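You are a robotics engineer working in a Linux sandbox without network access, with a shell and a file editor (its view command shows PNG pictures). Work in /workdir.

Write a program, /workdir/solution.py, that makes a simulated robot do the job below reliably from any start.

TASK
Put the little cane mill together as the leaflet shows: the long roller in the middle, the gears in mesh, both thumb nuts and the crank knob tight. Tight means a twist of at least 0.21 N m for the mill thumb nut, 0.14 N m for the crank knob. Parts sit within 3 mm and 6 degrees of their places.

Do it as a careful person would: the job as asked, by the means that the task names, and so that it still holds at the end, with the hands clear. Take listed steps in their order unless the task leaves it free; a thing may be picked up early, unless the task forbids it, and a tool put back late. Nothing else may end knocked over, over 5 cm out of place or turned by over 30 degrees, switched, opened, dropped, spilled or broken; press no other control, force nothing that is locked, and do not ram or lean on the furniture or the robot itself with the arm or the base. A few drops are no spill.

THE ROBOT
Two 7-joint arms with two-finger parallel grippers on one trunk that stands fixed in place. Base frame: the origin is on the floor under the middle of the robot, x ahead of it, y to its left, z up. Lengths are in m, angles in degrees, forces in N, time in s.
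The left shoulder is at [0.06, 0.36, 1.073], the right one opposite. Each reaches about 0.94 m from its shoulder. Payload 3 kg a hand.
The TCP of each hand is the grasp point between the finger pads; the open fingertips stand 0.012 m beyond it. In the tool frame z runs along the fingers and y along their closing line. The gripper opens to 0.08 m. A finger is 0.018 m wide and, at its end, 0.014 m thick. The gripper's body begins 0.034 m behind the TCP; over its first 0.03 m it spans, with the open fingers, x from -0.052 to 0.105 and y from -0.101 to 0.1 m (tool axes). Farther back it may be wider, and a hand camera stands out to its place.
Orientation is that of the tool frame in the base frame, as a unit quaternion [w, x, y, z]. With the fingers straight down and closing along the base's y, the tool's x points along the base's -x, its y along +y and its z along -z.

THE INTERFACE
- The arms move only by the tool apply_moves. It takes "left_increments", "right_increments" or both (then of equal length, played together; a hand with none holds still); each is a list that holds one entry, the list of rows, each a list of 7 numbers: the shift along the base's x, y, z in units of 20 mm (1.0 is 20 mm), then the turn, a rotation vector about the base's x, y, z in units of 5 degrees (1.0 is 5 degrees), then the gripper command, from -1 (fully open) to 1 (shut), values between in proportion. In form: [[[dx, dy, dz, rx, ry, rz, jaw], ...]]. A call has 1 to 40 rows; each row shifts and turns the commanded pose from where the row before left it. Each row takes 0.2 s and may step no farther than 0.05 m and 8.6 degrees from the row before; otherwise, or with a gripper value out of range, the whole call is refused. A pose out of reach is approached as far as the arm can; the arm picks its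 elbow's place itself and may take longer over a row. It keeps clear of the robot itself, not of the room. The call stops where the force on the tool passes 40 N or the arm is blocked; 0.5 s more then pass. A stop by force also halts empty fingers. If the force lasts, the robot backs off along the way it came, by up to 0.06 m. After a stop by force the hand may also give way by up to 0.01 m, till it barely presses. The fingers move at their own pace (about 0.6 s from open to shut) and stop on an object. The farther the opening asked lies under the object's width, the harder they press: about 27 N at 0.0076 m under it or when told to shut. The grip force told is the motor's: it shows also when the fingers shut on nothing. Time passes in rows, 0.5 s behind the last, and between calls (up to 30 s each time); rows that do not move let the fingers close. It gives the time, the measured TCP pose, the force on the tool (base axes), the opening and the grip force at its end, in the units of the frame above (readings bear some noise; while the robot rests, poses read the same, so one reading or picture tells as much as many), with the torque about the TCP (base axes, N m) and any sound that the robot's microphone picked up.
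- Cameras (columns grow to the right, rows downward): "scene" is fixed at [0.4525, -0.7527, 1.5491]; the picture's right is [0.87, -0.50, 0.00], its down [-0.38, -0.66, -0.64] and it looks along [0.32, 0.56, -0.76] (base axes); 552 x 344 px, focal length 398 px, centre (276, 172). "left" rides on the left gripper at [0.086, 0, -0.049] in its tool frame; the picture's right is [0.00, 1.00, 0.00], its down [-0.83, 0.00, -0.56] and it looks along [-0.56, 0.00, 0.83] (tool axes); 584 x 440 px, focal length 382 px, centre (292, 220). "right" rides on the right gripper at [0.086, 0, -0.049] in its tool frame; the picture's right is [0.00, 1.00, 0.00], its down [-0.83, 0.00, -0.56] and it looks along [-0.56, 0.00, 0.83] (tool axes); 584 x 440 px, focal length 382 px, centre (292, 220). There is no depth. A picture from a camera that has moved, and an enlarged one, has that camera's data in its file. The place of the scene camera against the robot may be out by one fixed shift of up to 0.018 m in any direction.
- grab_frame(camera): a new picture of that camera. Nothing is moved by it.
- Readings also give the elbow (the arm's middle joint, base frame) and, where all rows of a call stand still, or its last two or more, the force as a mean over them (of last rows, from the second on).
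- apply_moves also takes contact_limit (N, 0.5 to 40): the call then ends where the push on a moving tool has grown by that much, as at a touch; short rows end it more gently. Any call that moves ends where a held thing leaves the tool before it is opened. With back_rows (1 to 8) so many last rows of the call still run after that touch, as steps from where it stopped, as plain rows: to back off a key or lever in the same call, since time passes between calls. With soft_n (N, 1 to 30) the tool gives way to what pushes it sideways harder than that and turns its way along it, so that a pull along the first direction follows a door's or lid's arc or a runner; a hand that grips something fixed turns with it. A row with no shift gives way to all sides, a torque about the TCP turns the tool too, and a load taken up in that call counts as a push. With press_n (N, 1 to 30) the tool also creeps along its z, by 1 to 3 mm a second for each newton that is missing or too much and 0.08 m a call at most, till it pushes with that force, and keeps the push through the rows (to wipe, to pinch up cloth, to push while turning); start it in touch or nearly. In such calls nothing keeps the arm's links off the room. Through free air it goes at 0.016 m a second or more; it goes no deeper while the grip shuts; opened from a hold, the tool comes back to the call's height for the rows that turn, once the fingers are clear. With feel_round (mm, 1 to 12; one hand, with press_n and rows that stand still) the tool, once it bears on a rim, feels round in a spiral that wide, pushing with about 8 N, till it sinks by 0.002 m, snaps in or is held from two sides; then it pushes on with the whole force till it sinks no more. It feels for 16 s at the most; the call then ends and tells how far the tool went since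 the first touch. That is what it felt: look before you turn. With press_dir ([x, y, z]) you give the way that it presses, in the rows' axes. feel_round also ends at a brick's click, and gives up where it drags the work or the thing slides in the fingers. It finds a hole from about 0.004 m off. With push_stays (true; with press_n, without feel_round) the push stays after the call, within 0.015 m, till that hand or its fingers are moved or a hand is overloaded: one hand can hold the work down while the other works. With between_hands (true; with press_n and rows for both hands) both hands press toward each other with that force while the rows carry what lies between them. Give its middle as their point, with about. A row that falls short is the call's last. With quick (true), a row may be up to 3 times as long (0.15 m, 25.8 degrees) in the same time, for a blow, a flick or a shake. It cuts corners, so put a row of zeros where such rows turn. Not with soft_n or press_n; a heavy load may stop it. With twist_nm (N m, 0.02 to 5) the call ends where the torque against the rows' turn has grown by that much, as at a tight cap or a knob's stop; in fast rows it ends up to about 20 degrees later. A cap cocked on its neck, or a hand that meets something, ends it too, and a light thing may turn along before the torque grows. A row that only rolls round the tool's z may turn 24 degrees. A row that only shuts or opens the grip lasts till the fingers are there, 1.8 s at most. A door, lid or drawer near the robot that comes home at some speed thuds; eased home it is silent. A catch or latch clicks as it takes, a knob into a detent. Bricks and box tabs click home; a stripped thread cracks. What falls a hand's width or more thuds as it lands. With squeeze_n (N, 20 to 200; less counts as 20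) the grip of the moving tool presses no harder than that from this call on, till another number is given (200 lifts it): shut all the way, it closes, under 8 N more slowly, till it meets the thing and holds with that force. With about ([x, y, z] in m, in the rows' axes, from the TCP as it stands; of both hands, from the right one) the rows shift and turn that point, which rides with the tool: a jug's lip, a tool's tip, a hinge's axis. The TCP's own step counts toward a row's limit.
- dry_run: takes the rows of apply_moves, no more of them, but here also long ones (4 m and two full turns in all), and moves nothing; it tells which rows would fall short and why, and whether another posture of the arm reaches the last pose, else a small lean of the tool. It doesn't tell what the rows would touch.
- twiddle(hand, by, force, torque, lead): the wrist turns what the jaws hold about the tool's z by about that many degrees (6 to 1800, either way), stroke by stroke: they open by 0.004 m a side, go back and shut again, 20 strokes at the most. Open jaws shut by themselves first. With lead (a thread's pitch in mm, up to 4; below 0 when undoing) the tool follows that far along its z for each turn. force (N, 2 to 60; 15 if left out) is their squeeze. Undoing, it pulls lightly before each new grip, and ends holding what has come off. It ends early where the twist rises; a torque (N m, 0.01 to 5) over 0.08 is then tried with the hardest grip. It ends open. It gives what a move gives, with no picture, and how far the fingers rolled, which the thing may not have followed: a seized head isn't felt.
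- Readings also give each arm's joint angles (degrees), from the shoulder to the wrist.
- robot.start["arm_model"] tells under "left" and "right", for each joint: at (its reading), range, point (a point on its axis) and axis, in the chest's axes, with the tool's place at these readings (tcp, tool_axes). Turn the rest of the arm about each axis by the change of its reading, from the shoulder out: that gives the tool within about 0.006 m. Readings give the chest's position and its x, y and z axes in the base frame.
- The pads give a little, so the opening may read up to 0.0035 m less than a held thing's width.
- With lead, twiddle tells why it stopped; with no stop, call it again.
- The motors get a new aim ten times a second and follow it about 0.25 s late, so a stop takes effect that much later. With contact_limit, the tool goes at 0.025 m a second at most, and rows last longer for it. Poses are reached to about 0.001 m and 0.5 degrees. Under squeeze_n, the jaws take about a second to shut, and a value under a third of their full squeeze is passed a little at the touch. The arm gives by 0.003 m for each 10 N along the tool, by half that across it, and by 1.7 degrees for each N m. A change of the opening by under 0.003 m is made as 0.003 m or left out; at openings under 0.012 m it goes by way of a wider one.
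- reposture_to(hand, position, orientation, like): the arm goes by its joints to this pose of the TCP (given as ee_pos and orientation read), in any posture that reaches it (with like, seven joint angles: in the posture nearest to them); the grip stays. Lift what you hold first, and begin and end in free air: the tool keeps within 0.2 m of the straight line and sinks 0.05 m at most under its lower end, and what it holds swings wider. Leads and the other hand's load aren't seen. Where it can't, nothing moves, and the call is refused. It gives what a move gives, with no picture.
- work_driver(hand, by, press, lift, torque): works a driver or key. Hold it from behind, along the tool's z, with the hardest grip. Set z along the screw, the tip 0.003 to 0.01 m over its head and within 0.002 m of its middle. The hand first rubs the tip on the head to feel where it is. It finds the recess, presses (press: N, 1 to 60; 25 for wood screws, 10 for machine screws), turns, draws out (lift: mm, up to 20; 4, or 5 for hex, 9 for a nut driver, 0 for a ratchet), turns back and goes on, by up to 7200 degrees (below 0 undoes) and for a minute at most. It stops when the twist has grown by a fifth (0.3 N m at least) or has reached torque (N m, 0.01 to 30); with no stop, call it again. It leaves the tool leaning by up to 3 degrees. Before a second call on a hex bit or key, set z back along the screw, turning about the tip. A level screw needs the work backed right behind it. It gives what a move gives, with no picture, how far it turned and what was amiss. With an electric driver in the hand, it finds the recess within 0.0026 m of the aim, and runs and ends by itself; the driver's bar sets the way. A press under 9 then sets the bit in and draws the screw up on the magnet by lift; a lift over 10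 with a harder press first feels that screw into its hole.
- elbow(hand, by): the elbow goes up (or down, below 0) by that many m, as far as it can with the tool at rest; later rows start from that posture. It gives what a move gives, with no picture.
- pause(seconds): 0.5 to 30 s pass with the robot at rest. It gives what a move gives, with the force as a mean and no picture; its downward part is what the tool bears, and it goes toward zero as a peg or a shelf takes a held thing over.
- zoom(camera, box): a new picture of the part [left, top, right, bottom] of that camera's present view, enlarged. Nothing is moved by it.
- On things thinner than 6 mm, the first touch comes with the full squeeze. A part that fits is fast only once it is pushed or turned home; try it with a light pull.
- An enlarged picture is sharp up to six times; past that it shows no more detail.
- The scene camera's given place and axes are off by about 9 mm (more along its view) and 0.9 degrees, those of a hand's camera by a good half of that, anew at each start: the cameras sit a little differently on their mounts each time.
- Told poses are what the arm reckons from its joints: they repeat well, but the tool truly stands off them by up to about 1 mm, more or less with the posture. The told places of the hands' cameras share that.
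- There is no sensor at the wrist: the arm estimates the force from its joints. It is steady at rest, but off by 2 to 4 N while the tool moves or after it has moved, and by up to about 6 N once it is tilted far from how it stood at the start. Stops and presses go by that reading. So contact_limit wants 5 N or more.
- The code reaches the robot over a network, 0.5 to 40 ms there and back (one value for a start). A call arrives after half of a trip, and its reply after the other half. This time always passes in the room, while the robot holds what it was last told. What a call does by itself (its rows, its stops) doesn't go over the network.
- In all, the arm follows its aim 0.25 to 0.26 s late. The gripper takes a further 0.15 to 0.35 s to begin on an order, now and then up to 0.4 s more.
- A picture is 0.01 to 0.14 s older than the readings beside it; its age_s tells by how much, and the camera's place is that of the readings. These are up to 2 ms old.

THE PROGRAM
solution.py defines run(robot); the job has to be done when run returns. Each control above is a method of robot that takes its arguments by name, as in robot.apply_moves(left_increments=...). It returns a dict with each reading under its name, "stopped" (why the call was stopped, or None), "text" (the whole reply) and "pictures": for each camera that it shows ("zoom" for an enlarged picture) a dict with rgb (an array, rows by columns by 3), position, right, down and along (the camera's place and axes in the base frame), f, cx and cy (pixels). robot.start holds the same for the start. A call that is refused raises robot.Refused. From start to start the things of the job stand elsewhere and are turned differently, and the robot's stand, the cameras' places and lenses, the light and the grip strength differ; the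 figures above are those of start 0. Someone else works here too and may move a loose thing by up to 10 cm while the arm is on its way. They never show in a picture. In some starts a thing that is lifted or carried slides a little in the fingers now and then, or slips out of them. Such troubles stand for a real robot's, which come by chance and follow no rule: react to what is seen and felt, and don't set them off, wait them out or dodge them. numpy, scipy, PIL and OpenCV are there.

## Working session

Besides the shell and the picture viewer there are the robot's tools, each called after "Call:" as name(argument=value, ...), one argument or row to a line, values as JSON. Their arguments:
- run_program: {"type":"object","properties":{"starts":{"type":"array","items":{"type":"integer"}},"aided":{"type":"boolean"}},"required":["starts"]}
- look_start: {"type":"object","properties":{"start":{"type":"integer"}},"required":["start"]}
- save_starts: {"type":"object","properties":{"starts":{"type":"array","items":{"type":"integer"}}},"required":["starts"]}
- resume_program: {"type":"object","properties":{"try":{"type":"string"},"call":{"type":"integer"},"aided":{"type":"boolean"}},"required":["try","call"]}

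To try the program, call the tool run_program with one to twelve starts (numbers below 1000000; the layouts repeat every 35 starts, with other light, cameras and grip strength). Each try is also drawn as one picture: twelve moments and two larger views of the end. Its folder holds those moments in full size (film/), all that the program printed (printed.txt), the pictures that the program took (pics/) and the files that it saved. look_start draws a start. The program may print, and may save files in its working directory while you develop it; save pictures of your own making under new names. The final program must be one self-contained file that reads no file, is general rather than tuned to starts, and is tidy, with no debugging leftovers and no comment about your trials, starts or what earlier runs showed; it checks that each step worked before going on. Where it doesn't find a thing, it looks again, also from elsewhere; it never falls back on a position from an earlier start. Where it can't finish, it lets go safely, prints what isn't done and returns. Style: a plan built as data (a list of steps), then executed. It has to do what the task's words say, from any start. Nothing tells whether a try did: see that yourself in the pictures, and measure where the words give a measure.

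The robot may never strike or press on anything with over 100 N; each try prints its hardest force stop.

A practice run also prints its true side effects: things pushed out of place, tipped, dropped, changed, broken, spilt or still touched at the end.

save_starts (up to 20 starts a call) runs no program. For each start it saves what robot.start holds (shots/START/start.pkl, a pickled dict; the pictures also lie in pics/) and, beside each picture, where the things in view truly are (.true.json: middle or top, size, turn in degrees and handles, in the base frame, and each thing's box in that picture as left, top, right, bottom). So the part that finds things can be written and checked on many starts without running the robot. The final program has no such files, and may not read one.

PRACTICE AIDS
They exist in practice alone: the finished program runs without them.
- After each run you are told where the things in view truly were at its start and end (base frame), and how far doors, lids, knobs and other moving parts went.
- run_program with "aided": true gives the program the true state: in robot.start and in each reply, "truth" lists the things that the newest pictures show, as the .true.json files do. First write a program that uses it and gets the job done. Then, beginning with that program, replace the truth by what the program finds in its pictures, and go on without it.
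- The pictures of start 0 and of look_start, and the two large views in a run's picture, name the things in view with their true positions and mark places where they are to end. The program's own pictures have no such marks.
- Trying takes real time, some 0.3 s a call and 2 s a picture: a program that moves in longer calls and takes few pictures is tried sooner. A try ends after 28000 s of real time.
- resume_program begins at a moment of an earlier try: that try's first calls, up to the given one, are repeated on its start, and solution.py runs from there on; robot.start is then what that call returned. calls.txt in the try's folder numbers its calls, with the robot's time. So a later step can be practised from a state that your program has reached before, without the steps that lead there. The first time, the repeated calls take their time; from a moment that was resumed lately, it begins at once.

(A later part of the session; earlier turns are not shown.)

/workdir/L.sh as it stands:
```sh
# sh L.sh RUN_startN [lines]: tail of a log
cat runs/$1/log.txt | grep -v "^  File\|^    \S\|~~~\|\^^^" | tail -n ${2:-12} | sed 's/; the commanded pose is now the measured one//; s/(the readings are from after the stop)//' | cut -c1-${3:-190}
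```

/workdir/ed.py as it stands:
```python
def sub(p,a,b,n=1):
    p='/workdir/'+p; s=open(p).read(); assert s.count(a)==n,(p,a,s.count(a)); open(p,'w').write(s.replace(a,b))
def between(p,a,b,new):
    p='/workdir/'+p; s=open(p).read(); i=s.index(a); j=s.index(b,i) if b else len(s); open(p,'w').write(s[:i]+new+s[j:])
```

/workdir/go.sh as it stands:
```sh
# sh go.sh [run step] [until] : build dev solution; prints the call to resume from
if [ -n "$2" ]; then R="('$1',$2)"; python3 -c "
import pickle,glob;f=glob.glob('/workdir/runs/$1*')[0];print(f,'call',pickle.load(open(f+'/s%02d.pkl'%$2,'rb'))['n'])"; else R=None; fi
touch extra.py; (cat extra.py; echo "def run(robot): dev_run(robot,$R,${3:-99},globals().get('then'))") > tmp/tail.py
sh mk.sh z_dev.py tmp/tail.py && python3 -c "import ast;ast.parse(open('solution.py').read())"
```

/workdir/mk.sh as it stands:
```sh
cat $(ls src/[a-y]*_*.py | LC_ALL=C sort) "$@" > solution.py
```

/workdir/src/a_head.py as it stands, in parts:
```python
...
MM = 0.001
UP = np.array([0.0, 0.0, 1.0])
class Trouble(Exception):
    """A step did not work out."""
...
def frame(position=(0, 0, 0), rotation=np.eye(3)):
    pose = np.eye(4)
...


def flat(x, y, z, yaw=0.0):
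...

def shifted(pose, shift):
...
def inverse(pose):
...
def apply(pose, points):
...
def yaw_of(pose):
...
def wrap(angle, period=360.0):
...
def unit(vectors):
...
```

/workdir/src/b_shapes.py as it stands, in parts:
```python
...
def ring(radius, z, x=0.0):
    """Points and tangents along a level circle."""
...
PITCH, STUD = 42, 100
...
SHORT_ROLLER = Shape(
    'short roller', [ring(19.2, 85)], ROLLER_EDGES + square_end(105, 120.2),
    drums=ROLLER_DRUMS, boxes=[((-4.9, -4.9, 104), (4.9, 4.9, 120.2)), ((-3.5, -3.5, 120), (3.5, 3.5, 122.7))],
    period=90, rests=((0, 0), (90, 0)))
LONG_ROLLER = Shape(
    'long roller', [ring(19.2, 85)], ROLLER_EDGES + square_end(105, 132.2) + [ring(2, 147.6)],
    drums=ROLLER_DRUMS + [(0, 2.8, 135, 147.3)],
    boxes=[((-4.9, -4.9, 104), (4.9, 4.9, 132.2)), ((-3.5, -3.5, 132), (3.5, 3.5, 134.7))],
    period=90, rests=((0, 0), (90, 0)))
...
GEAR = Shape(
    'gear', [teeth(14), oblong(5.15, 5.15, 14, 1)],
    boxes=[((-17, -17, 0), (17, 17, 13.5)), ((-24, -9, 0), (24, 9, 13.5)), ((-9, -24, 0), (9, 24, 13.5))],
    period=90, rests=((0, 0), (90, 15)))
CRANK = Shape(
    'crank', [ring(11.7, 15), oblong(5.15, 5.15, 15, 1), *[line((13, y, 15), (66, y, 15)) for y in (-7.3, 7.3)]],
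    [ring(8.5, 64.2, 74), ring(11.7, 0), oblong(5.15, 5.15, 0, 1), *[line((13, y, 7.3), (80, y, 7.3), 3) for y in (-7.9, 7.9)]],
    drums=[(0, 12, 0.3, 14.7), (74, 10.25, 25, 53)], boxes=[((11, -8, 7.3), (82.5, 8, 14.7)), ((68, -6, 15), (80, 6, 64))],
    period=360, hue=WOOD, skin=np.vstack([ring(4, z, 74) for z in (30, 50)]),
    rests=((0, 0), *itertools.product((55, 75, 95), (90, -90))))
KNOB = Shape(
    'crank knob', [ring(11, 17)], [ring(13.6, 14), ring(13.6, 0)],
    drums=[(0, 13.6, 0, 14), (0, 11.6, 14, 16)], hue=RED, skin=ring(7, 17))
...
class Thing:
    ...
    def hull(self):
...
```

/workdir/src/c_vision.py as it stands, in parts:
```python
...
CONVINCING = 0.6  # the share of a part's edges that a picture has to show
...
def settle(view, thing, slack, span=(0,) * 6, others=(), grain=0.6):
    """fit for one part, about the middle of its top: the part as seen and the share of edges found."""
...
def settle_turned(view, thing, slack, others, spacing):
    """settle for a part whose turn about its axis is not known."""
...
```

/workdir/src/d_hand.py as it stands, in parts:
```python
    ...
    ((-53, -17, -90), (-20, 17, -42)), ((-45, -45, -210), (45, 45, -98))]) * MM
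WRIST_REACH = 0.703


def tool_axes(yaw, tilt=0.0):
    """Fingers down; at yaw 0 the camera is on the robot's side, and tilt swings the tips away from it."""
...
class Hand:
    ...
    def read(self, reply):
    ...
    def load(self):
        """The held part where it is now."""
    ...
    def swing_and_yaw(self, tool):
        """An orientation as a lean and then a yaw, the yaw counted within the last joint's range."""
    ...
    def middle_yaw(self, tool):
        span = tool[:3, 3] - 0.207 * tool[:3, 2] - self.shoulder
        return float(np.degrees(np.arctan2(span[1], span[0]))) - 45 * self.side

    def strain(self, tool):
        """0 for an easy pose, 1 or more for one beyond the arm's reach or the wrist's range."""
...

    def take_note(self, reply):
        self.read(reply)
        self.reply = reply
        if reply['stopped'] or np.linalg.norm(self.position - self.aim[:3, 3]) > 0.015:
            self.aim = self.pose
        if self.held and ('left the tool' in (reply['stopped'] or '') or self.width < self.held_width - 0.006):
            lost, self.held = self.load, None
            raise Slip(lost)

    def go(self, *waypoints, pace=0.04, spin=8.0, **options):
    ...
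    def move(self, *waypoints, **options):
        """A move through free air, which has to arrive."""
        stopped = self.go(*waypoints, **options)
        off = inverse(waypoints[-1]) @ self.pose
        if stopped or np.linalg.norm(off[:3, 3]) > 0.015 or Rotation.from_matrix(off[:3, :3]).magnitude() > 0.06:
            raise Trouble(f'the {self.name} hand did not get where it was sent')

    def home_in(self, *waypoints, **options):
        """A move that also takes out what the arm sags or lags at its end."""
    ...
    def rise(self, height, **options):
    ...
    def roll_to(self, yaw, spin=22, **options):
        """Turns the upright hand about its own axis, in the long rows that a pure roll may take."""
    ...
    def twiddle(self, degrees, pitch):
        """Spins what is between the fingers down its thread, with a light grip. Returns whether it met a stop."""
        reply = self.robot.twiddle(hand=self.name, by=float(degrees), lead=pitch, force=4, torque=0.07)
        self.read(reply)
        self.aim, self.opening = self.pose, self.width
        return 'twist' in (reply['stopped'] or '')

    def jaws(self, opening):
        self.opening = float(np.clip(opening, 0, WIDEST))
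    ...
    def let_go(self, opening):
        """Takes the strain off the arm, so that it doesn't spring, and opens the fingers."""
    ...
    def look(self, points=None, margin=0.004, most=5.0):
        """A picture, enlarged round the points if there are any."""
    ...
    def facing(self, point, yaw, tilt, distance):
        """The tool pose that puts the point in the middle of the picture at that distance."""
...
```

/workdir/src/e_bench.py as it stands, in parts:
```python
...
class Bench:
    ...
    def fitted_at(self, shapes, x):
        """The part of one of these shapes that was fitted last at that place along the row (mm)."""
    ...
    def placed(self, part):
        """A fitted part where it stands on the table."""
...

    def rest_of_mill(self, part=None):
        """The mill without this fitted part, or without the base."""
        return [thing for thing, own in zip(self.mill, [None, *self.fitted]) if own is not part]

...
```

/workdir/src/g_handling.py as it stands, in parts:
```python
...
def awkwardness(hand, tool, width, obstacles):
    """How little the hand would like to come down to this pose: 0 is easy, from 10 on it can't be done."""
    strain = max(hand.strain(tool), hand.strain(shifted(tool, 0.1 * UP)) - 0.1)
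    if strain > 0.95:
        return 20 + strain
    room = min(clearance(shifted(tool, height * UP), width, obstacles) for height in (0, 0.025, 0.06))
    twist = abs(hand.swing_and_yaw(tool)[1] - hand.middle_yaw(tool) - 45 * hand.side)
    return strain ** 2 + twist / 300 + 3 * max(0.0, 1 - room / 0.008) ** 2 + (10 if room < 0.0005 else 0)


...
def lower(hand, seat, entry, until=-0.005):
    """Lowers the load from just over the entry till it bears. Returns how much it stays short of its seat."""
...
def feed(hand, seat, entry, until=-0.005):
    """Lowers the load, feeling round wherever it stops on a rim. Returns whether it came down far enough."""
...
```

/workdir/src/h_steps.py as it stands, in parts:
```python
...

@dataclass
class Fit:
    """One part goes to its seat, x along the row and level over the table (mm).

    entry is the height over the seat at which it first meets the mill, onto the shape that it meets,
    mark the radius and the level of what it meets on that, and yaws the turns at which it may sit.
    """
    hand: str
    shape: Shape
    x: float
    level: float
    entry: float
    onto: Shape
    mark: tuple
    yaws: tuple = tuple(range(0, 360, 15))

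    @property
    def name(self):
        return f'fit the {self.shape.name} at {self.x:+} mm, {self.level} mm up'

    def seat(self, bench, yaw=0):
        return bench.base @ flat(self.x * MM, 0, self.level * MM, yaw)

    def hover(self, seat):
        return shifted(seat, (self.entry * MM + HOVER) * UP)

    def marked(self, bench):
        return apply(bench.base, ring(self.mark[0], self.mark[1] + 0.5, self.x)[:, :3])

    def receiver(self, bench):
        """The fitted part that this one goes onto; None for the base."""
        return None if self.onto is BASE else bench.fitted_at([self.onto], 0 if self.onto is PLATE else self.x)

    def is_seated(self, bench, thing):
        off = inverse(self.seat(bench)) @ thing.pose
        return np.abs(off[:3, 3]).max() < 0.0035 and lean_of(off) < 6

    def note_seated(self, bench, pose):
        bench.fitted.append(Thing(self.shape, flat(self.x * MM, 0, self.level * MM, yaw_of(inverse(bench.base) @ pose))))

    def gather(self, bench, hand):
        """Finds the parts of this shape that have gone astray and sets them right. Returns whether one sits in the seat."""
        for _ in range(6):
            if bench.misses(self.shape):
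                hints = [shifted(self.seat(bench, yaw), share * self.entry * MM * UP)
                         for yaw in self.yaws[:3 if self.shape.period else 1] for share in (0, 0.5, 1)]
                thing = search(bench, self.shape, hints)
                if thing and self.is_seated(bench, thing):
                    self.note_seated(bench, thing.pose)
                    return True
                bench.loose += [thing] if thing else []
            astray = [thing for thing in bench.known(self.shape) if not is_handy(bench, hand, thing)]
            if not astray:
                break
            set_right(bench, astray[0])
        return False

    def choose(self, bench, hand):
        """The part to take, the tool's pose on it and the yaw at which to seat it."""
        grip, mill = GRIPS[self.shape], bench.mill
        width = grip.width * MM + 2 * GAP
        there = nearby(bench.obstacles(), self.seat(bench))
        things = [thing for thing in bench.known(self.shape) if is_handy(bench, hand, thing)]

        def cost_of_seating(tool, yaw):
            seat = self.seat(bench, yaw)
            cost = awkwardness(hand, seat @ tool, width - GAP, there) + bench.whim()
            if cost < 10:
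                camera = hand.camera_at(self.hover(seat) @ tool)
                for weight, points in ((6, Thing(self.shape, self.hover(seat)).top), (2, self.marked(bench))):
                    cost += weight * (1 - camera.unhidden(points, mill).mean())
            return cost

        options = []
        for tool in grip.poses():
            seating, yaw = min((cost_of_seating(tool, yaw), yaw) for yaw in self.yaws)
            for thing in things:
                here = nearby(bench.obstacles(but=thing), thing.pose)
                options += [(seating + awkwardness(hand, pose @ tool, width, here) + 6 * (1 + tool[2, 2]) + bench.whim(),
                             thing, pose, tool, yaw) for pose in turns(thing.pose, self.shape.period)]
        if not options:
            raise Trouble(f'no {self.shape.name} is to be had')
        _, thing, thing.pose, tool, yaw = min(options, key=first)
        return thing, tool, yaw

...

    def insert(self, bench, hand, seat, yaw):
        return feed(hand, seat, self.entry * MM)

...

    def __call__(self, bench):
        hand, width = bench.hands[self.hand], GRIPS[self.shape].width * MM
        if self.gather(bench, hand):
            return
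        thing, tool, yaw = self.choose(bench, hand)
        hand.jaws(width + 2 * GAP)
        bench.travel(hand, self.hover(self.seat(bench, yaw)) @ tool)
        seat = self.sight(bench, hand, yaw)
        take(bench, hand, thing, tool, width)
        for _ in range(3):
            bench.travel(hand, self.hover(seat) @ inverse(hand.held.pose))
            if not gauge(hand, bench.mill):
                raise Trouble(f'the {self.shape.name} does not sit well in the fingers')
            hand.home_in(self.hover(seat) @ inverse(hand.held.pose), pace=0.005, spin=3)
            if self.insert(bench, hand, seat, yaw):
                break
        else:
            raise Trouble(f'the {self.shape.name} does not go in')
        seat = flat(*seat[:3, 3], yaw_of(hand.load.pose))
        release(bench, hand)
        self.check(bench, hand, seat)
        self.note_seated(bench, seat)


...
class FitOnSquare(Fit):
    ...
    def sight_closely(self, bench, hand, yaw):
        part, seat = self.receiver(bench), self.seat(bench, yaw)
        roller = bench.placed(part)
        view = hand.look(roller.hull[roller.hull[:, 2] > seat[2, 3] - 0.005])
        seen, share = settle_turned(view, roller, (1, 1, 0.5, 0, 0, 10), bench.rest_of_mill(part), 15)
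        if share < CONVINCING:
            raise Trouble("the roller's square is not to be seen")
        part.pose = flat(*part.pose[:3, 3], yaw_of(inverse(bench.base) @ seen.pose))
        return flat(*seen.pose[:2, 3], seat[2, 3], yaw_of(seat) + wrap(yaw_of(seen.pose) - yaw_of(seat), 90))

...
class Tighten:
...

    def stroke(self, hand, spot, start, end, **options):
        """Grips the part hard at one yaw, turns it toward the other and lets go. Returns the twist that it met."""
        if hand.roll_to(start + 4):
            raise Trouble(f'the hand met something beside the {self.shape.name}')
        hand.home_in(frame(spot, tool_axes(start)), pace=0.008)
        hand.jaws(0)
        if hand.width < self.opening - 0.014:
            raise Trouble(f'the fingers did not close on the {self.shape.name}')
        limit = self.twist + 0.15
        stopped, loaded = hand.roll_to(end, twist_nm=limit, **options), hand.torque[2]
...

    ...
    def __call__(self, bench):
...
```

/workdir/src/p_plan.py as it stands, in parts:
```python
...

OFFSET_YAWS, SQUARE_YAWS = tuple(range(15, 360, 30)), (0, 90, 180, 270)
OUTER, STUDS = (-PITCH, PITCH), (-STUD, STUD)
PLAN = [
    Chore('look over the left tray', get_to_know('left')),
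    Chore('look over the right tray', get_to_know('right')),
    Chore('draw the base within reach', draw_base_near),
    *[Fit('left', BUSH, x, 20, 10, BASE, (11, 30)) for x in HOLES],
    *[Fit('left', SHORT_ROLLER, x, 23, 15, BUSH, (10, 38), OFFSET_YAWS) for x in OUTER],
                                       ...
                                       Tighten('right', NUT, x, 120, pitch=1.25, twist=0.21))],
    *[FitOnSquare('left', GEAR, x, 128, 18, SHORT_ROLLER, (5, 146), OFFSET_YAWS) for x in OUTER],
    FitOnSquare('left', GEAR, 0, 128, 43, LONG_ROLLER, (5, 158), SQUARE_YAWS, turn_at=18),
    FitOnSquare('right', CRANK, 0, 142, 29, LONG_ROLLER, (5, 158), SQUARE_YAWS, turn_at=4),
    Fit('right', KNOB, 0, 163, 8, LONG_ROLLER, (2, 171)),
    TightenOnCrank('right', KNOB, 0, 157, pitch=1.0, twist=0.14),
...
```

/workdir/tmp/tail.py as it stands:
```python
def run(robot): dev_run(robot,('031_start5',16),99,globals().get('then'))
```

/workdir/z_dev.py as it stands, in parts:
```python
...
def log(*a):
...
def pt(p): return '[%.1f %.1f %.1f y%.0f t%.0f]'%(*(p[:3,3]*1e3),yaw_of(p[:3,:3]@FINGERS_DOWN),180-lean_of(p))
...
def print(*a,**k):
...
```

```bash
cd /workdir && python3 - <<'E'
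from ed import *
p='src/h_steps.py'
s=open(p).read()
a=s.index("@dataclass\nclass FitOnSquare"); b=s.index("@dataclass\nclass Tighten:")
s=s[:a]+'''@dataclass
class FitOnSquare(Fit):
    """The part goes onto a roller's square as that stands; a gear is then turned into mesh with the one at x = beside."""
    beside: float = None

    def choices(self, bench):
        return yaw_of(self.receiver(bench).pose) + np.array(SQUARE_YAWS)

    def sight_closely(self, bench, hand, yaw):
        part, seat = self.receiver(bench), self.seat(bench, yaw)
        roller = bench.placed(part)
        view = hand.look(roller.hull[roller.hull[:, 2] > seat[2, 3] - 0.005])
        seen, share = settle_turned(view, roller, (1, 1, 0.5, 0, 0, 10), bench.rest_of_mill(part), 15)
        if share < CONVINCING:
            raise Trouble("the roller's square is not to be seen")
        bench.correct(part, seen)
        if self.beside is not None:
            part = bench.fitted_at([GEAR], self.beside)
            gear = bench.placed(part)
            gear, share = settle(hand.look(gear.hull), gear, (1, 1, 0.5, 0, 0, 5), (1.5, 1.5, 0, 0, 0, 15),
                                 bench.rest_of_mill(part), 0.4)
            if share > CONVINCING:
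                bench.correct(part, gear)
        return flat(*seen.pose[:2, 3], seat[2, 3], yaw_of(seat) + wrap(yaw_of(seen.pose) - yaw_of(seat), 90))

    def meshing(self, bench, seat):
        """The pose near the seat in which the teeth mesh, drawn a little from the other gear for more backlash."""
        other = bench.placed(bench.fitted_at([GEAR], self.beside)).pose
        away = unit((seat - other)[:3, 3] * [1, 1, 0])
        bearing = np.degrees(np.arctan2(away[1], away[0]))
        miss = wrap(2 * bearing + 15 - yaw_of(other) - yaw_of(seat), 30)
        return shifted(seat, 0.6 * MM * away) @ flat(0, 0, 0, miss)

    def insert(self, bench, hand, seat):
        if self.beside is None:
            return super().insert(bench, hand, seat)
        if not feed(hand, seat, self.entry * MM, GEAR.height - 0.001):
            return False
        for extra in (0, 3, -3, 6, -6):
            wanted = self.meshing(bench, seat) @ flat(0, 0, GEAR.height + 0.0012, extra) @ inverse(hand.held.pose)
            hand.go(frame((*hand.aim[:2, 3], wanted[2, 3]), hand.aim[:3, :3]), wanted, pace=0.004, spin=3)
            if abs(lower(hand, seat, GEAR.height + 0.001)) < 0.0035:
                self.receiver(bench).pose = flat(self.x * MM, 0, self.receiver(bench).pose[2, 3],
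                                                 yaw_of(inverse(bench.base) @ hand.load.pose))
                return True
        raise Trouble('the gear does not go into mesh')


'''+s[b:]
open(p,'w').write(s)
sub(p,"    def insert(self, bench, hand, seat, yaw):\n        return feed","    def insert(self, bench, hand, seat):\n        return feed")
sub(p,"if self.insert(bench, hand, seat, yaw):","if self.insert(bench, hand, seat):")
sub(p,"    def hover(self, seat):","    def choices(self, bench):\n        return self.yaws\n\n    def hover(self, seat):")
sub(p,"for yaw in self.yaws[:3 if self.shape.period else 1]","for yaw in self.choices(bench)[:3 if self.shape.period else 1]")
sub(p,"yaw) for yaw in self.yaws)","yaw) for yaw in self.choices(bench))")
s=open(p).read()
a=s.index("    def stroke(self"); b=s.index("    def __call__(self, bench):\n        hand = bench.hands[self.hand]\n        self.run_down")
s=s[:a]+'''    def stroke(self, hand, spot, start, end, spin):
        """Grips the part hard at one yaw, turns it to the other and lets go. Returns the twist that it bore there."""
        if hand.roll_to(start):
            raise Trouble(f'the hand met something beside the {self.shape.name}')
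        hand.home_in(frame(spot, tool_axes(start)), pace=0.008)
        hand.jaws(0)
        if hand.width < self.opening - 0.014:
            raise Trouble(f'the fingers did not close on the {self.shape.name}')
        hand.roll_to(end, spin)
        loaded = hand.torque[2]
        hand.jaws(self.opening)
        return loaded - hand.torque[2]

    def pull_tight(self, hand, spot, yaw):
        """Strokes so short that the pads' give bounds the twist, each ending a little farther round the knurling.

        One reading may be well off, so three in a row have to make up the twist, and two more strokes follow.
        """
        twists = []
        for count in range(26):
            end = yaw + 8 - 5 * count % 30
            twists.append(self.stroke(hand, spot, end + 4 + 48 * self.twist, end, spin=2))
            if count >= 4 and np.mean(twists[-5:-2]) > self.twist:
                return
        raise Trouble(f'the {self.shape.name} does not get tight')

'''+s[b:]
open(p,'w').write(s)
sub(p,"        part.pose = flat(*part.pose[:3, 3], yaw_of(inverse(bench.base) @ seen.pose))\n        return seen.pose","        bench.correct(part, seen)\n        return seen.pose")
sub('src/e_bench.py',"    def rest_of_mill(",'''    def correct(self, part, seen):
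        """Notes where in its play, and how turned, a fitted part has been seen."""
        pose = inverse(self.base) @ seen.pose
        part.pose = flat(*pose[:2, 3], part.pose[2, 3], yaw_of(pose))

    def rest_of_mill(''')
sub(p,'''                self.receiver(bench).pose = flat(self.x * MM, 0, self.receiver(bench).pose[2, 3],
                                                 yaw_of(inverse(bench.base) @ hand.load.pose))
''','''                bench.correct(self.receiver(bench), hand.load)
''')
p='src/p_plan.py'
s=open(p).read()
a=s.index("    *[FitOnSquare('left', GEAR, x"); b=s.index("    Fit('right', KNOB")
s=s[:a]+'''    FitOnSquare('left', GEAR, -PITCH, 128, 18, SHORT_ROLLER, (5, 146)),
    FitOnSquare('left', GEAR, 0, 128, 43, LONG_ROLLER, (5, 158), beside=-PITCH),
    FitOnSquare('left', GEAR, PITCH, 128, 18, SHORT_ROLLER, (5, 146), beside=0),
    FitOnSquare('right', CRANK, 0, 142, 29, LONG_ROLLER, (5, 158)),
'''+s[b:]
s=s.replace("OFFSET_YAWS, SQUARE_YAWS = tuple(range(15, 360, 30)), (0, 90, 180, 270)\n","")
open(p,'w').write(s)
sub('src/h_steps.py',"@dataclass\nclass Fit:","OFFSET_YAWS, SQUARE_YAWS = tuple(range(15, 360, 30)), (0, 90, 180, 270)\n\n\n@dataclass\nclass Fit:")
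E
sh go.sh 037_start5 19
```

```text
/workdir/runs/037_start5 call 829
```

```bash
cd /workdir && sh go.sh 031_start5 16; nproc
```

```text
/workdir/runs/031_start5 call 580
2
```

Call:
resume_program(
  try="031_start5",
  call=580,
)

```text
start 5: the program ran to its end; ended at 955 s after 30 calls; force stops 0; side effects: none; picture: runs/038_start5/film.png
truly, at the start (base frame, m): cane mill base middle [0.821, -0.142, 0.799], turned -93.0 degrees; mill bush middle [0.78, 0.235, 0.743], turned -90.0 degrees; mill bush middle [0.72, 0.235, 0.743], turned -90.0 degrees; short mill roller middle [0.86, 0.235, 0.797], turned -90.0 degrees; mill gear middle [0.65, 0.235, 0.741], turned -90.0 degrees; mill bush middle [0.807, 0.163, 0.743], turned 14.0 degrees; mill bush middle [0.727, 0.173, 0.743], turned 33.0 degrees; long mill roller middle [0.86, 0.065, 0.81], turned -90.0 degrees; mill gear middle [0.65, 0.15, 0.741], turned -90.0 degrees; mill bush middle [0.781, 0.086, 0.743], turned -55.0 degrees; mill bush middle [0.72, 0.065, 0.743], turned -90.0 degrees; short mill roller middle [0.86, 0.15, 0.797], turned -90.0 degrees; mill gear middle [0.65, 0.065, 0.741], turned -90.0 degrees; mill spacer middle [0.878, -0.469, 0.78], turned -86.0 degrees; mill spacer middle [0.882, -0.529, 0.78], turned -86.0 degrees; mill top plate middle [0.749, -0.432, 0.747], turned -86.0 degrees
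truly, at the end (base frame, m): cane mill base middle [0.666, -0.118, 0.799], turned -124.0 degrees; short mill roller middle [0.65, -0.158, 0.813], turned -137.0 degrees; mill gear middle [0.65, 0.235, 0.741], turned -90.0 degrees; mill bush middle [0.696, -0.088, 0.849], turned -38.0 degrees; mill bush middle [0.65, -0.158, 0.849], turned 37.0 degrees; long mill roller middle [0.673, -0.124, 0.826], turned -123.0 degrees; mill gear middle [0.65, 0.15, 0.741], turned -90.0 degrees; mill bush middle [0.673, -0.125, 0.849], turned -105.0 degrees; short mill roller middle [0.696, -0.088, 0.813], turned -138.0 degrees; mill gear middle [0.65, 0.065, 0.741], turned -90.0 degrees; mill spacer middle [0.617, -0.206, 0.794], turned -63.0 degrees; mill spacer middle [0.729, -0.04, 0.794], turned -48.0 degrees; mill top plate middle [0.673, -0.124, 0.845], turned 56.0 degrees; mill crank middle [0.812, -0.365, 0.766], turned -86.0 degrees; mill thumb nut middle [0.618, -0.206, 0.861], turned 105.0 degrees; mill gear tray middle [0.764, -0.431, 0.743], turned -86.0 degrees
```

```bash
cd /workdir && sh L.sh 038_start5 30 200; cat runs/038_start5/printed.txt | tail -5
```

```text
 580    0.0 STEP 16 tighten the thumb nut at -100 mm real 0
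 585  875.2    fit locate thumb nut 0.98 d [-0.8 -0.1  1.4] [-0.  0.  0.] [618.3 -207.4 858.1 y10.6 l0.0]
 589  940.9    ! twiddle {'hand': 'right', 'by': 900.0, 'lead': 1.25, 'force': 4, 'torque': 0.07}  fingers rolled: 900.0 | strokes: 8
 592  945.0 TROUBLE tighten the thumb nut at -100 mm: the right hand did not get where it was sent
 594  946.8 TROUBLE tighten the thumb nut at -100 mm: row 1 steps farther than a row can; nothing moved
 596  948.7 TROUBLE tighten the thumb nut at -100 mm: row 1 steps farther than a row can; nothing moved
 598  950.5 TROUBLE tighten the thumb nut at -100 mm: row 1 steps farther than a row can; nothing moved
 600  952.2 TROUBLE tighten the thumb nut at -100 mm: row 1 steps farther than a row can; nothing moved
 602  953.6 TROUBLE tighten the thumb nut at -100 mm: row 1 steps farther than a row can; nothing moved
 604  955.1 TROUBLE tighten the thumb nut at -100 mm: row 1 steps farther than a row can; nothing moved
 604  955.1 FAILED
 604  955.1 END real 68
```

```bash
cd /workdir && python3 - <<'E'
import pickle,numpy as np
np.set_printoptions(precision=3,suppress=True)
d=pickle.load(open('runs/038_start5/s25.pkl','rb'))
h=d['hands']['right']; print(h['aim'],h['pose'],h['width'],h['opening'])
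E
sed -n 586,604p runs/038_start5/calls.txt | tr '\n' ';'
```

```text
[[-0.496 -0.869  0.     0.619]
 [-0.869  0.496  0.    -0.207]
 [ 0.     0.    -1.     0.903]
 [ 0.     0.     0.     1.   ]] [[ 0.844  0.536 -0.001  0.619]
 [ 0.536 -0.844  0.004 -0.208]
 [ 0.001 -0.004 -1.     0.894]
 [ 0.     0.     0.     1.   ]] 0.0376 0.038
586 877.0 s apply_moves;587 877.7 s apply_moves;588 878.4 s apply_moves;589 940.9 s twiddle;590 941.6 s apply_moves;591 942.5 s apply_moves;592 945.0 s apply_moves;593 945.7 s apply_moves;594 946.8 s apply_moves;595 947.6 s apply_moves;596 948.7 s apply_moves;597 949.4 s apply_moves;598 950.5 s apply_moves;599 951.3 s apply_moves;600 952.2 s apply_moves;601 952.9 s apply_moves;602 953.6 s apply_moves;603 954.4 s apply_moves;604 955.1 s apply_moves;
```

View /workdir/runs/038_start5/film.png

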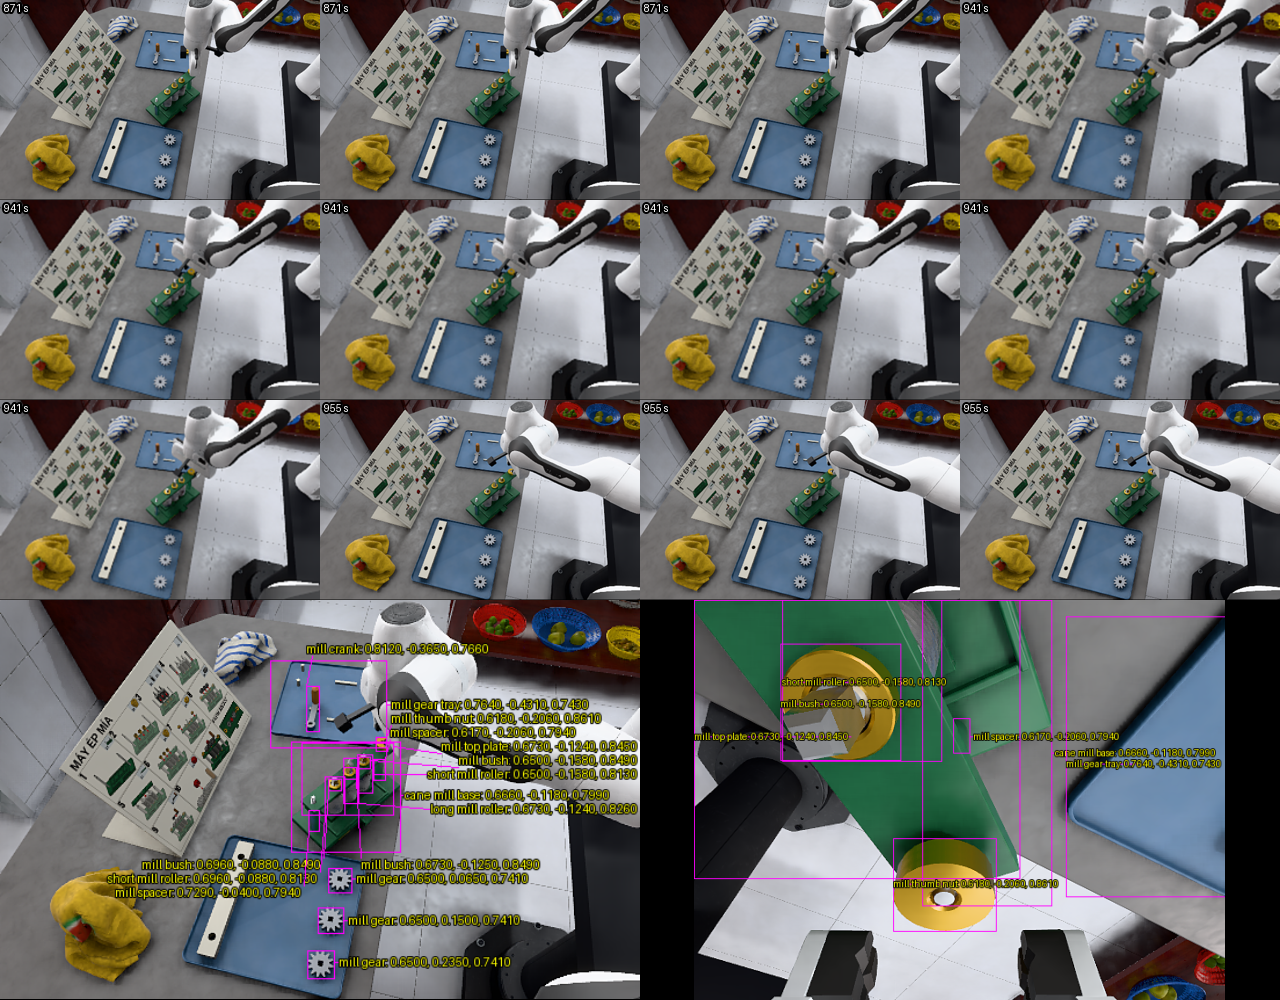

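```bash
cd /workdir && python3 - <<'E'
import pickle,numpy as np
d=pickle.load(open('runs/038_start5/start.pkl','rb'))
for n in ('left','right'): print(n,d['arm_model'][n]['range'],d['arm_model'][n]['at'], d['arm_model'][n]['axis'][-1], d[n+'_joint angles'])
E
```

```text
left [[-164.0, 164.0], [-99.0, 99.0], [-164.0, 164.0], [6.0, 174.0], [-164.0, 164.0], [-33.0, 179.0], [-209.0, 119.0]] [14.5, -5.6, 4.43, 136.94, 0.57, 48.66, 18.54] [0.0003, -0.0001, 1.0] [14.5, -5.6, 4.4, 136.9, 0.6, 48.7, 18.5]
right [[-164.0, 164.0], [-99.0, 99.0], [-164.0, 164.0], [6.0, 174.0], [-164.0, 164.0], [-33.0, 179.0], [-209.0, 119.0]] [11.53, -0.98, 5.6, 126.78, 0.33, 54.17, 17.17] [-0.0003, 0.003, -1.0] [11.5, -1.0, 5.6, 126.8, 0.3, 54.2, 17.2]
```

```bash
cd /workdir && python3 - <<'E'
from ed import *
p='src/d_hand.py'
sub(p,"""        self.aim, self.opening = self.pose, self.width
        return 'twist'""","""        self.aim, self.opening = self.pose, self.width
        wound = reply[self.name + '_joint angles'][-1] - WRIST_MIDDLE
        self.roll_to(self.swing_and_yaw(self.aim)[1] - 0.5 * self.side * wound)
        return 'twist'""")
sub(p,"WRIST_REACH = 0.703\n","WRIST_REACH = 0.703\nWRIST_MIDDLE = -45  # the middle of the last joint's range\n")
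sub(p,"np.arctan2(span[1], span[0]))) - 45 * self.side","np.arctan2(span[1], span[0]))) + WRIST_MIDDLE * self.side")
sub(p,"        if reply['stopped'] or np.linalg.norm(self.position - self.aim[:3, 3]) > 0.015:\n","        if reply['stopped'] or not self.is_at(self.aim):\n")
sub(p,'''        stopped = self.go(*waypoints, **options)
        off = inverse(waypoints[-1]) @ self.pose
        if stopped or np.linalg.norm(off[:3, 3]) > 0.015 or Rotation.from_matrix(off[:3, :3]).magnitude() > 0.06:
''','''        if self.go(*waypoints, **options) or not self.is_at(waypoints[-1]):
''')
sub(p,"    def take_note(self, reply):",'''    def is_at(self, pose):
        off = inverse(pose) @ self.pose
        return np.linalg.norm(off[:3, 3]) < 0.015 and Rotation.from_matrix(off[:3, :3]).magnitude() < 0.06

    def take_note(self, reply):''')
sub('src/g_handling.py',"hand.middle_yaw(tool) - 45 * hand.side)","hand.middle_yaw(tool) + WRIST_MIDDLE * hand.side)")
E
sh go.sh 031_start5 16
```

```text
/workdir/runs/031_start5 call 580
```

Call:
resume_program(
  try="031_start5",
  call=580,
)

```text
start 5: the program ran to its end; ended at 1772 s after 399 calls; force stops 0; side effects: none; picture: runs/039_start5/film.png
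truly, at the start (base frame, m): cane mill base middle [0.821, -0.142, 0.799], turned -93.0 degrees; mill bush middle [0.78, 0.235, 0.743], turned -90.0 degrees; mill bush middle [0.72, 0.235, 0.743], turned -90.0 degrees; short mill roller middle [0.86, 0.235, 0.797], turned -90.0 degrees; mill gear middle [0.65, 0.235, 0.741], turned -90.0 degrees; mill bush middle [0.807, 0.163, 0.743], turned 14.0 degrees; mill bush middle [0.727, 0.173, 0.743], turned 33.0 degrees; long mill roller middle [0.86, 0.065, 0.81], turned -90.0 degrees; mill gear middle [0.65, 0.15, 0.741], turned -90.0 degrees; mill bush middle [0.781, 0.086, 0.743], turned -55.0 degrees; mill bush middle [0.72, 0.065, 0.743], turned -90.0 degrees; short mill roller middle [0.86, 0.15, 0.797], turned -90.0 degrees; mill gear middle [0.65, 0.065, 0.741], turned -90.0 degrees; mill spacer middle [0.878, -0.469, 0.78], turned -86.0 degrees; mill spacer middle [0.882, -0.529, 0.78], turned -86.0 degrees; mill top plate middle [0.749, -0.432, 0.747], turned -86.0 degrees
truly, at the end (base frame, m): cane mill base middle [0.666, -0.118, 0.799], turned -124.0 degrees; short mill roller middle [0.649, -0.157, 0.813], turned -137.0 degrees; mill gear middle [0.649, 0.235, 0.741], turned -136.0 degrees; mill bush middle [0.695, -0.088, 0.849], turned -38.0 degrees; long mill roller middle [0.672, -0.123, 0.826], turned -132.0 degrees; mill gear middle [0.65, 0.15, 0.741], turned -90.0 degrees; mill bush middle [0.672, -0.124, 0.849], turned -109.0 degrees; short mill roller middle [0.695, -0.088, 0.813], turned -138.0 degrees; mill gear middle [0.649, -0.158, 0.865], turned -137.0 degrees; mill spacer middle [0.616, -0.206, 0.794], turned -63.0 degrees; mill spacer middle [0.728, -0.04, 0.794], turned -48.0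 degrees; mill top plate middle [0.672, -0.123, 0.845], turned 56.0 degrees; mill crank middle [0.812, -0.365, 0.766], turned -86.0 degrees; mill thumb nut middle [0.617, -0.206, 0.857], turned -100.0 degrees; mill thumb nut middle [0.728, -0.039, 0.857], turned -87.0 degrees; mill roller tray middle [0.755, 0.15, 0.741], turned -90.0 degrees
```

```bash
cd /workdir && sh L.sh 039_start5 140 170 | grep -v "fit locate\|fit gauge"
```

```text
 580    0.0 STEP 16 tighten the thumb nut at -100 mm real 0
 589  944.3    ! twiddle {'hand': 'right', 'by': 900.0, 'lead': 1.25, 'force': 4, 'torque': 0.07}  fingers rolled: 553.0 | strokes: 10
 600 1021.6    ! twiddle {'hand': 'right', 'by': 900.0, 'lead': 1.25, 'force': 4, 'torque': 0.07}  fingers rolled: 719.0 | strokes: 10
 611 1100.2    ! twiddle {'hand': 'right', 'by': 848.1567615117791, 'lead': 1.25, 'force': 4, 'torque': 0.07}  fingers rolled: 657.0 | strokes: 11
 622 1126.9    ! twiddle {'hand': 'right', 'by': 144.0, 'lead': 1.25, 'force': 4, 'torque': 0.07}  fingers rolled: 144.0 | strokes: 4
 632 1151.0    ! twiddle {'hand': 'right', 'by': 144.0, 'lead': 1.25, 'force': 4, 'torque': 0.07} the twist at the wrist rose to the torque asked for fingers rolled: 84.0
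 646 1165.7    stroke 82..68 [618.1 -206.4 864.3 y68 t0] T 0.24 ()
 652 1172.3    stroke 77..63 [618.3 -206.9 865.1 y63 t0] T 0.38 ()
 658 1178.8    stroke 72..58 [618.1 -206.9 865.3 y58 t1] T 0.29 ()
 664 1185.8    stroke 67..53 [617.5 -207.1 865.2 y54 t0] T 0.17 ()
 670 1192.5    stroke 62..48 [617.4 -207.6 865.4 y48 t0] T 0.09 ()
 674 1196.6 STEP 17 fit the thumb nut at +100 mm, 128 mm up real 272
 678 1205.5    fit refit base 0.66 d [-1.3  0.   0.2] [-0.  -0.2 -0.9] [671.9 -123.5 728.8 y55.3 l0.2]
 679 1205.5    fit sight_closely base 0.93 d [-0.7 -0.5 -0. ] [-0.  0. -0.] [671.6 -123.1 729.5 y55.3 l0.0]
 684 1212.3    fit take thumb nut 0.98 d [-0.6 -0.4 -0.2] [-0. -0. -0.] [663.5 -438.4 733.8 y-0.6 l0.0]
 689 1217.6    grip w 29.2 F 22 [664.0 -438.8 748.1 y-0 t0]
 694 1224.6    in hand [ 0.4 -0.1  0.5] w 29.2
 698 1230.8    lower short -0.3 dxy [0.4 0. ] dF [-0.1  1.   1.7] [729.3 -40.6 871.7 y26 t1]
 701 1233.2    fit check thumb nut 0.99 d [-0.1  0.1 -0.6] [0.1 0.2 0. ] [728.3 -40.9 856.9 y25.4 l0.2]
 701 1233.2 STEP 18 tighten the thumb nut at +100 mm real 293
 710 1308.5    ! twiddle {'hand': 'right', 'by': 900.0, 'lead': 1.25, 'force': 4, 'torque': 0.07}  fingers rolled: 892.0 | strokes: 9
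 721 1380.5    ! twiddle {'hand': 'right', 'by': 900.0, 'lead': 1.25, 'force': 4, 'torque': 0.07}  fingers rolled: 900.0 | strokes: 7
 732 1422.6    ! twiddle {'hand': 'right', 'by': 550.6817461234002, 'lead': 1.25, 'force': 4, 'torque': 0.07} the twist at the wrist rose to the torque asked for fingers 
 745 1435.5    stroke 93..78 [728.8 -41.0 864.4 y79 t0] T 0.21 ()
 751 1442.3    stroke 88..73 [728.5 -41.0 864.9 y74 t0] T 0.20 ()
 755 1447.6    stroke 83..68 [728.5 -40.8 865.1 y68 t0] T 0.09 ()
 761 1454.1    stroke 78..63 [728.4 -40.8 865.3 y63 t0] T 0.15 ()
 765 1459.0    stroke 73..58 [728.3 -40.9 865.2 y58 t0] T 0.08 ()
 770 1464.8    stroke 68..53 [728.6 -40.5 865.0 y53 t0] T -0.06 ()
 776 1471.5    stroke 93..78 [728.6 -40.1 864.5 y78 t0] T 0.18 ()
 782 1478.3    stroke 88..73 [728.6 -40.5 865.8 y73 t0] T 0.31 ()
 788 1484.8    stroke 83..68 [728.5 -40.8 864.7 y68 t0] T 0.17 ()
 794 1491.3    stroke 78..63 [728.5 -40.4 865.3 y63 t0] T 0.14 ()
 800 1497.8    stroke 73..58 [728.5 -40.4 864.9 y59 t0] T 0.34 ()
 804 1502.8 STEP 19 fit the gear at -42 mm, 128 mm up real 503
 810 1517.5    fit refit base 0.64 d [-1.1  0.6  0.4] [-0.   0.   0.1] [672.0 -123.8 729.5 y56.3 l0.0]
 811 1517.5    turned short roller 0.90 [649.0 -158.9 751.6 y-47.2 l0.0] was [648.7 -158.7 752.5 y-48.7 l0.0]
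 816 1523.5    fit take gear 1.00 d [-0.2  1.   0.1] [-0.  0.  0.] [650.1 64.8 733.8 y-90.1 l0.0]
 819 1528.1    grip w 46.8 F 22 [649.6 64.8 751.8 y-45 t10]
 824 1534.3    in hand [-0.  -0.1  3.8] w 46.8
 828 1541.0    lower short 0.5 dxy [0.4 0.7] dF [-1.4  1.2  1.9] [649.6 -157.6 875.7 y-92 t10]
 831 1543.9    fit check gear 1.00 d [-0.7 -0.5  0.4] [-0.   0.  -0.5] [649.2 -158.1 857.8 y-137.6 l0.0]
 831 1543.9 STEP 20 fit the gear at +0 mm, 128 mm up real 525
 836 1548.3    fit refit base 0.59 d [-0.6 -0.3 -1. ] [ 0.2  0.3 -0.2] [670.9 -124.8 728.5 y56.1 l0.4]
 837 1548.3    turned long roller 0.97 [671.9 -124.5 750.9 y-33.3 l0.0] was [671.9 -124.4 751.4 y-33.7 l0.0]
 838 1548.3    fit sight_closely gear 0.99 d [-1.4 -0.5  0.9] [ 0.  -0.  -0.3] [649.2 -158.0 857.4 y-137.6 l0.0]
 843 1556.0    fit take gear 1.00 d [0.8 0.1 0.5] [-0.  0.  0.] [650.3 234.7 733.7 y-0.1 l0.0]
 848 1561.8    grip w 46.8 F 22 [650.2 234.7 751.9 y15 t10]
 853 1569.7    in hand [0.3 0.  3.7] w 46.8
 857 1575.7    lower short 15.0 dxy [-0.6 -0.1] dF [-1.5  1.2  5.1] [671.4 -124.3 889.2 y-108 t10]
 859 1578.3    lower short 13.0 dxy [0.9 0.5] dF [ 1.4  1.  -0.2] [672.9 -123.7 887.2 y-111 t10]
 861 1581.0    lower short 13.2 dxy [-0.2  0.2] dF [-1.1  0.2  5.5] [671.8 -124.0 887.4 y-108 t10]
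 863 1583.8    lower short 13.3 dxy [0.7 0.5] dF [-0.1  0.5  2.3] [672.7 -123.7 887.5 y-114 t10]
 865 1587.5    lower short 12.9 dxy [-0.2  0.9] dF [-0.2 -1.   0.7] [671.8 -123.3 887.1 y-105 t10]
 867 1590.6    lower short 13.0 dxy [0.6 0.5] dF [-1.5 -1.1  1.8] [672.6 -123.7 887.2 y-117 t10]
 867 1590.6 TROUBLE fit the gear at +0 mm, 128 mm up: the gear does not go into mesh
 869 1593.9    set down left from [671.1 -124.5 947.3 y-117 t10] to [649.1 234.8 735.8 y-45.3 l4.1] [649.9 234.3 753.5 y-30 t6] 0.0
 873 1603.5    lower short -2.1 dxy [-0.2  0.1] dF [-2.  0.  4.] [649.7 234.4 751.4 y-30 t6]
 888 1627.8    found gear [820.2 295.2 765.0 y32.1 l99.9] real 587
 889 1627.8    ! dry_run {}  every row is in reach
 894 1639.3    fit settle_freely gear 0.24 d [ 1.7  1.  -0.1] [-0.4 -1.7 -3.7] [818.1 295.9 764.4 y39.0 l100.3]
 894 1639.3    fit settle_freely gear 0.21 d [ 0.4 -0.4 -0.6] [ 1.1  0.1 -0.8] [817.7 296.0 764.9 y37.8 l99.2]
 894 1639.3 TROUBLE fit the gear at +0 mm, 128 mm up: the gear is no longer where it was
 907 1657.4    found gear [817.7 271.0 763.5 y-177.6 l90.7] real 606
 909 1664.5    ! dry_run {}  every row is in reach
 914 1671.6    fit settle_freely gear 0.11 d [-1.2 -0.7 -3.6] [-1.  -2.3 -1.9] [819.2 274.0 765.5 y-178.5 l89.6]
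 914 1671.6    fit settle_freely gear 0.13 d [-0.4  0.1  2.1] [-3.6 -1.9 -1. ] [820.0 272.2 764.1 y171.5 l86.1]
 914 1671.6 TROUBLE fit the gear at +0 mm, 128 mm up: the gear is no longer where it was
 930 1694.7    found gear [834.5 270.2 763.5 y175.1 l88.6] real 627
 931 1694.7    ! dry_run {}  every row is in reach
 936 1705.8    fit settle_freely gear 0.14 d [-1.6 -0.2 -0. ] [0.6 0.4 4.8] [832.4 270.4 763.7 y170.2 l88.2]
 936 1705.8    fit settle_freely gear 0.07 d [-1.1  0.9 -1.6] [-1.  -4.3  0.7] [831.6 268.7 764.6 y175.9 l89.4]
 936 1705.8 TROUBLE fit the gear at +0 mm, 128 mm up: the gear is no longer where it was
 950 1727.0    found gear [800.3 298.3 764.6 y5.7 l91.5] real 645
 951 1727.0    ! dry_run {}  every row is in reach
 956 1737.3    fit settle_freely gear 0.07 d [-1.5  0.8 -1.2] [-1.   2.1  1.1] [802.0 299.6 765.3 y8.1 l92.5]
 956 1737.3    fit settle_freely gear 0.10 d [ 0.3  0.2 -1.9] [ 0.7  0.4 -0.2] [801.7 300.8 766.7 y5.5 l91.8]
 956 1737.3 TROUBLE fit the gear at +0 mm, 128 mm up: the gear is no longer where it was
 970 1758.3    found gear [843.9 301.2 763.3 y-4.0 l89.0] real 663
 970 1758.3 TROUBLE fit the gear at +0 mm, 128 mm up: the gear lies where no hand can set it right
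 979 1772.2 TROUBLE fit the gear at +0 mm, 128 mm up: the gear lies where no hand can set it right
 979 1772.2 FAILED
 979 1772.2 END real 671
```

```bash
cd /workdir && cat > extra.py <<'E'
def then(b):
    h=b.hands['left']; st=PLAN[20]; R=b.robot; o=b.hands['right']
    def truth(tag):
        v=h.look(apply(b.base,ring(45,142,-20)[:,:3])); cv2.imwrite('x_%s.jpg'%tag,v.rgb[...,::-1])
        log(tag,pt(h.pose),np.round(h.force,1),[(t['name'][:12],t['centre'],t['yaw'],t['tilt']) for t in R.truth if 'gear' in t['name'] and t['centre'][2]>.8 or 'long' in t['name']])
    def insert(bench,hand,seat):
        feed(hand,seat,st.entry*MM,0.018); truth('a')
        w=st.meshing(b,seat)@flat(0,0,0.018)@inverse(h.held.pose); h.go(w,pace=.004,spin=3)
        for k in range(8):
            h.go(shifted(h.aim,-0.001*UP),pace=.001); log(k,pt(h.pose),'aim %.1f'%(h.aim[2,3]*1e3),np.round(h.force,1),np.round(h.torque,2))
        truth('b')
        for yaw in (0,60):
            p=o.facing(apply(b.base,[-.02,0,.142]),yaw+30,50,0.3)
            if o.strain(p)<1:
                o.move(p); v=o.look(apply(b.base,ring(40,142,-20)[:,:3])); cv2.imwrite('x_side%d.jpg'%yaw,v.rgb[...,::-1])
        h.let_go(h.width+.009); truth('c'); h.rise(.04); truth('d')
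        raise KeyError
    st.insert=insert
    st(b)
E
sh go.sh 039_start5 20 20
```

```text
/workdir/runs/039_start5 call 831
```

Call:
resume_program(
  try="039_start5",
  call=831,
  aided=true,
)

```text
start 5: the program ran to its end; ended at 1592 s after 47 calls; force stops 0; side effects: none; picture: runs/040_start5/film.png
truly, at the start (base frame, m): cane mill base middle [0.821, -0.142, 0.799], turned -93.0 degrees; mill bush middle [0.78, 0.235, 0.743], turned -90.0 degrees; mill bush middle [0.72, 0.235, 0.743], turned -90.0 degrees; short mill roller middle [0.86, 0.235, 0.797], turned -90.0 degrees; mill gear middle [0.65, 0.235, 0.741], turned -90.0 degrees; mill bush middle [0.807, 0.163, 0.743], turned 14.0 degrees; mill bush middle [0.727, 0.173, 0.743], turned 33.0 degrees; long mill roller middle [0.86, 0.065, 0.81], turned -90.0 degrees; mill gear middle [0.65, 0.15, 0.741], turned -90.0 degrees; mill bush middle [0.781, 0.086, 0.743], turned -55.0 degrees; mill bush middle [0.72, 0.065, 0.743], turned -90.0 degrees; short mill roller middle [0.86, 0.15, 0.797], turned -90.0 degrees; mill gear middle [0.65, 0.065, 0.741], turned -90.0 degrees; mill spacer middle [0.878, -0.469, 0.78], turned -86.0 degrees; mill spacer middle [0.882, -0.529, 0.78], turned -86.0 degrees; mill top plate middle [0.749, -0.432, 0.747], turned -86.0 degrees
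truly, at the end (base frame, m): cane mill base middle [0.666, -0.118, 0.799], turned -124.0 degrees; mill bush middle [0.673, -0.124, 0.759], turned -143.0 degrees; mill bush middle [0.649, -0.157, 0.759], turned -147.0 degrees; short mill roller middle [0.649, -0.157, 0.813], turned -137.0 degrees; mill gear middle [0.673, -0.124, 0.865], turned 144.0 degrees; mill bush middle [0.695, -0.088, 0.849], turned -38.0 degrees; mill bush middle [0.649, -0.158, 0.849], turned 37.0 degrees; long mill roller middle [0.673, -0.124, 0.826], turned -126.0 degrees; mill gear middle [0.65, 0.15, 0.741], turned -90.0 degrees; mill bush middle [0.673, -0.124, 0.849], turned -105.0 degrees; mill bush middle [0.695, -0.088, 0.759], turned -51.0 degrees; short mill roller middle [0.695, -0.088, 0.813], turned -138.0 degrees; mill gear middle [0.649, -0.158, 0.865], turned -138.0 degrees; mill spacer middle [0.616, -0.206, 0.794], turned -63.0 degrees; mill spacer middle [0.728, -0.04, 0.794], turned -48.0 degrees; mill top plate middle [0.672, -0.123, 0.845], turned 56.0 degrees
```

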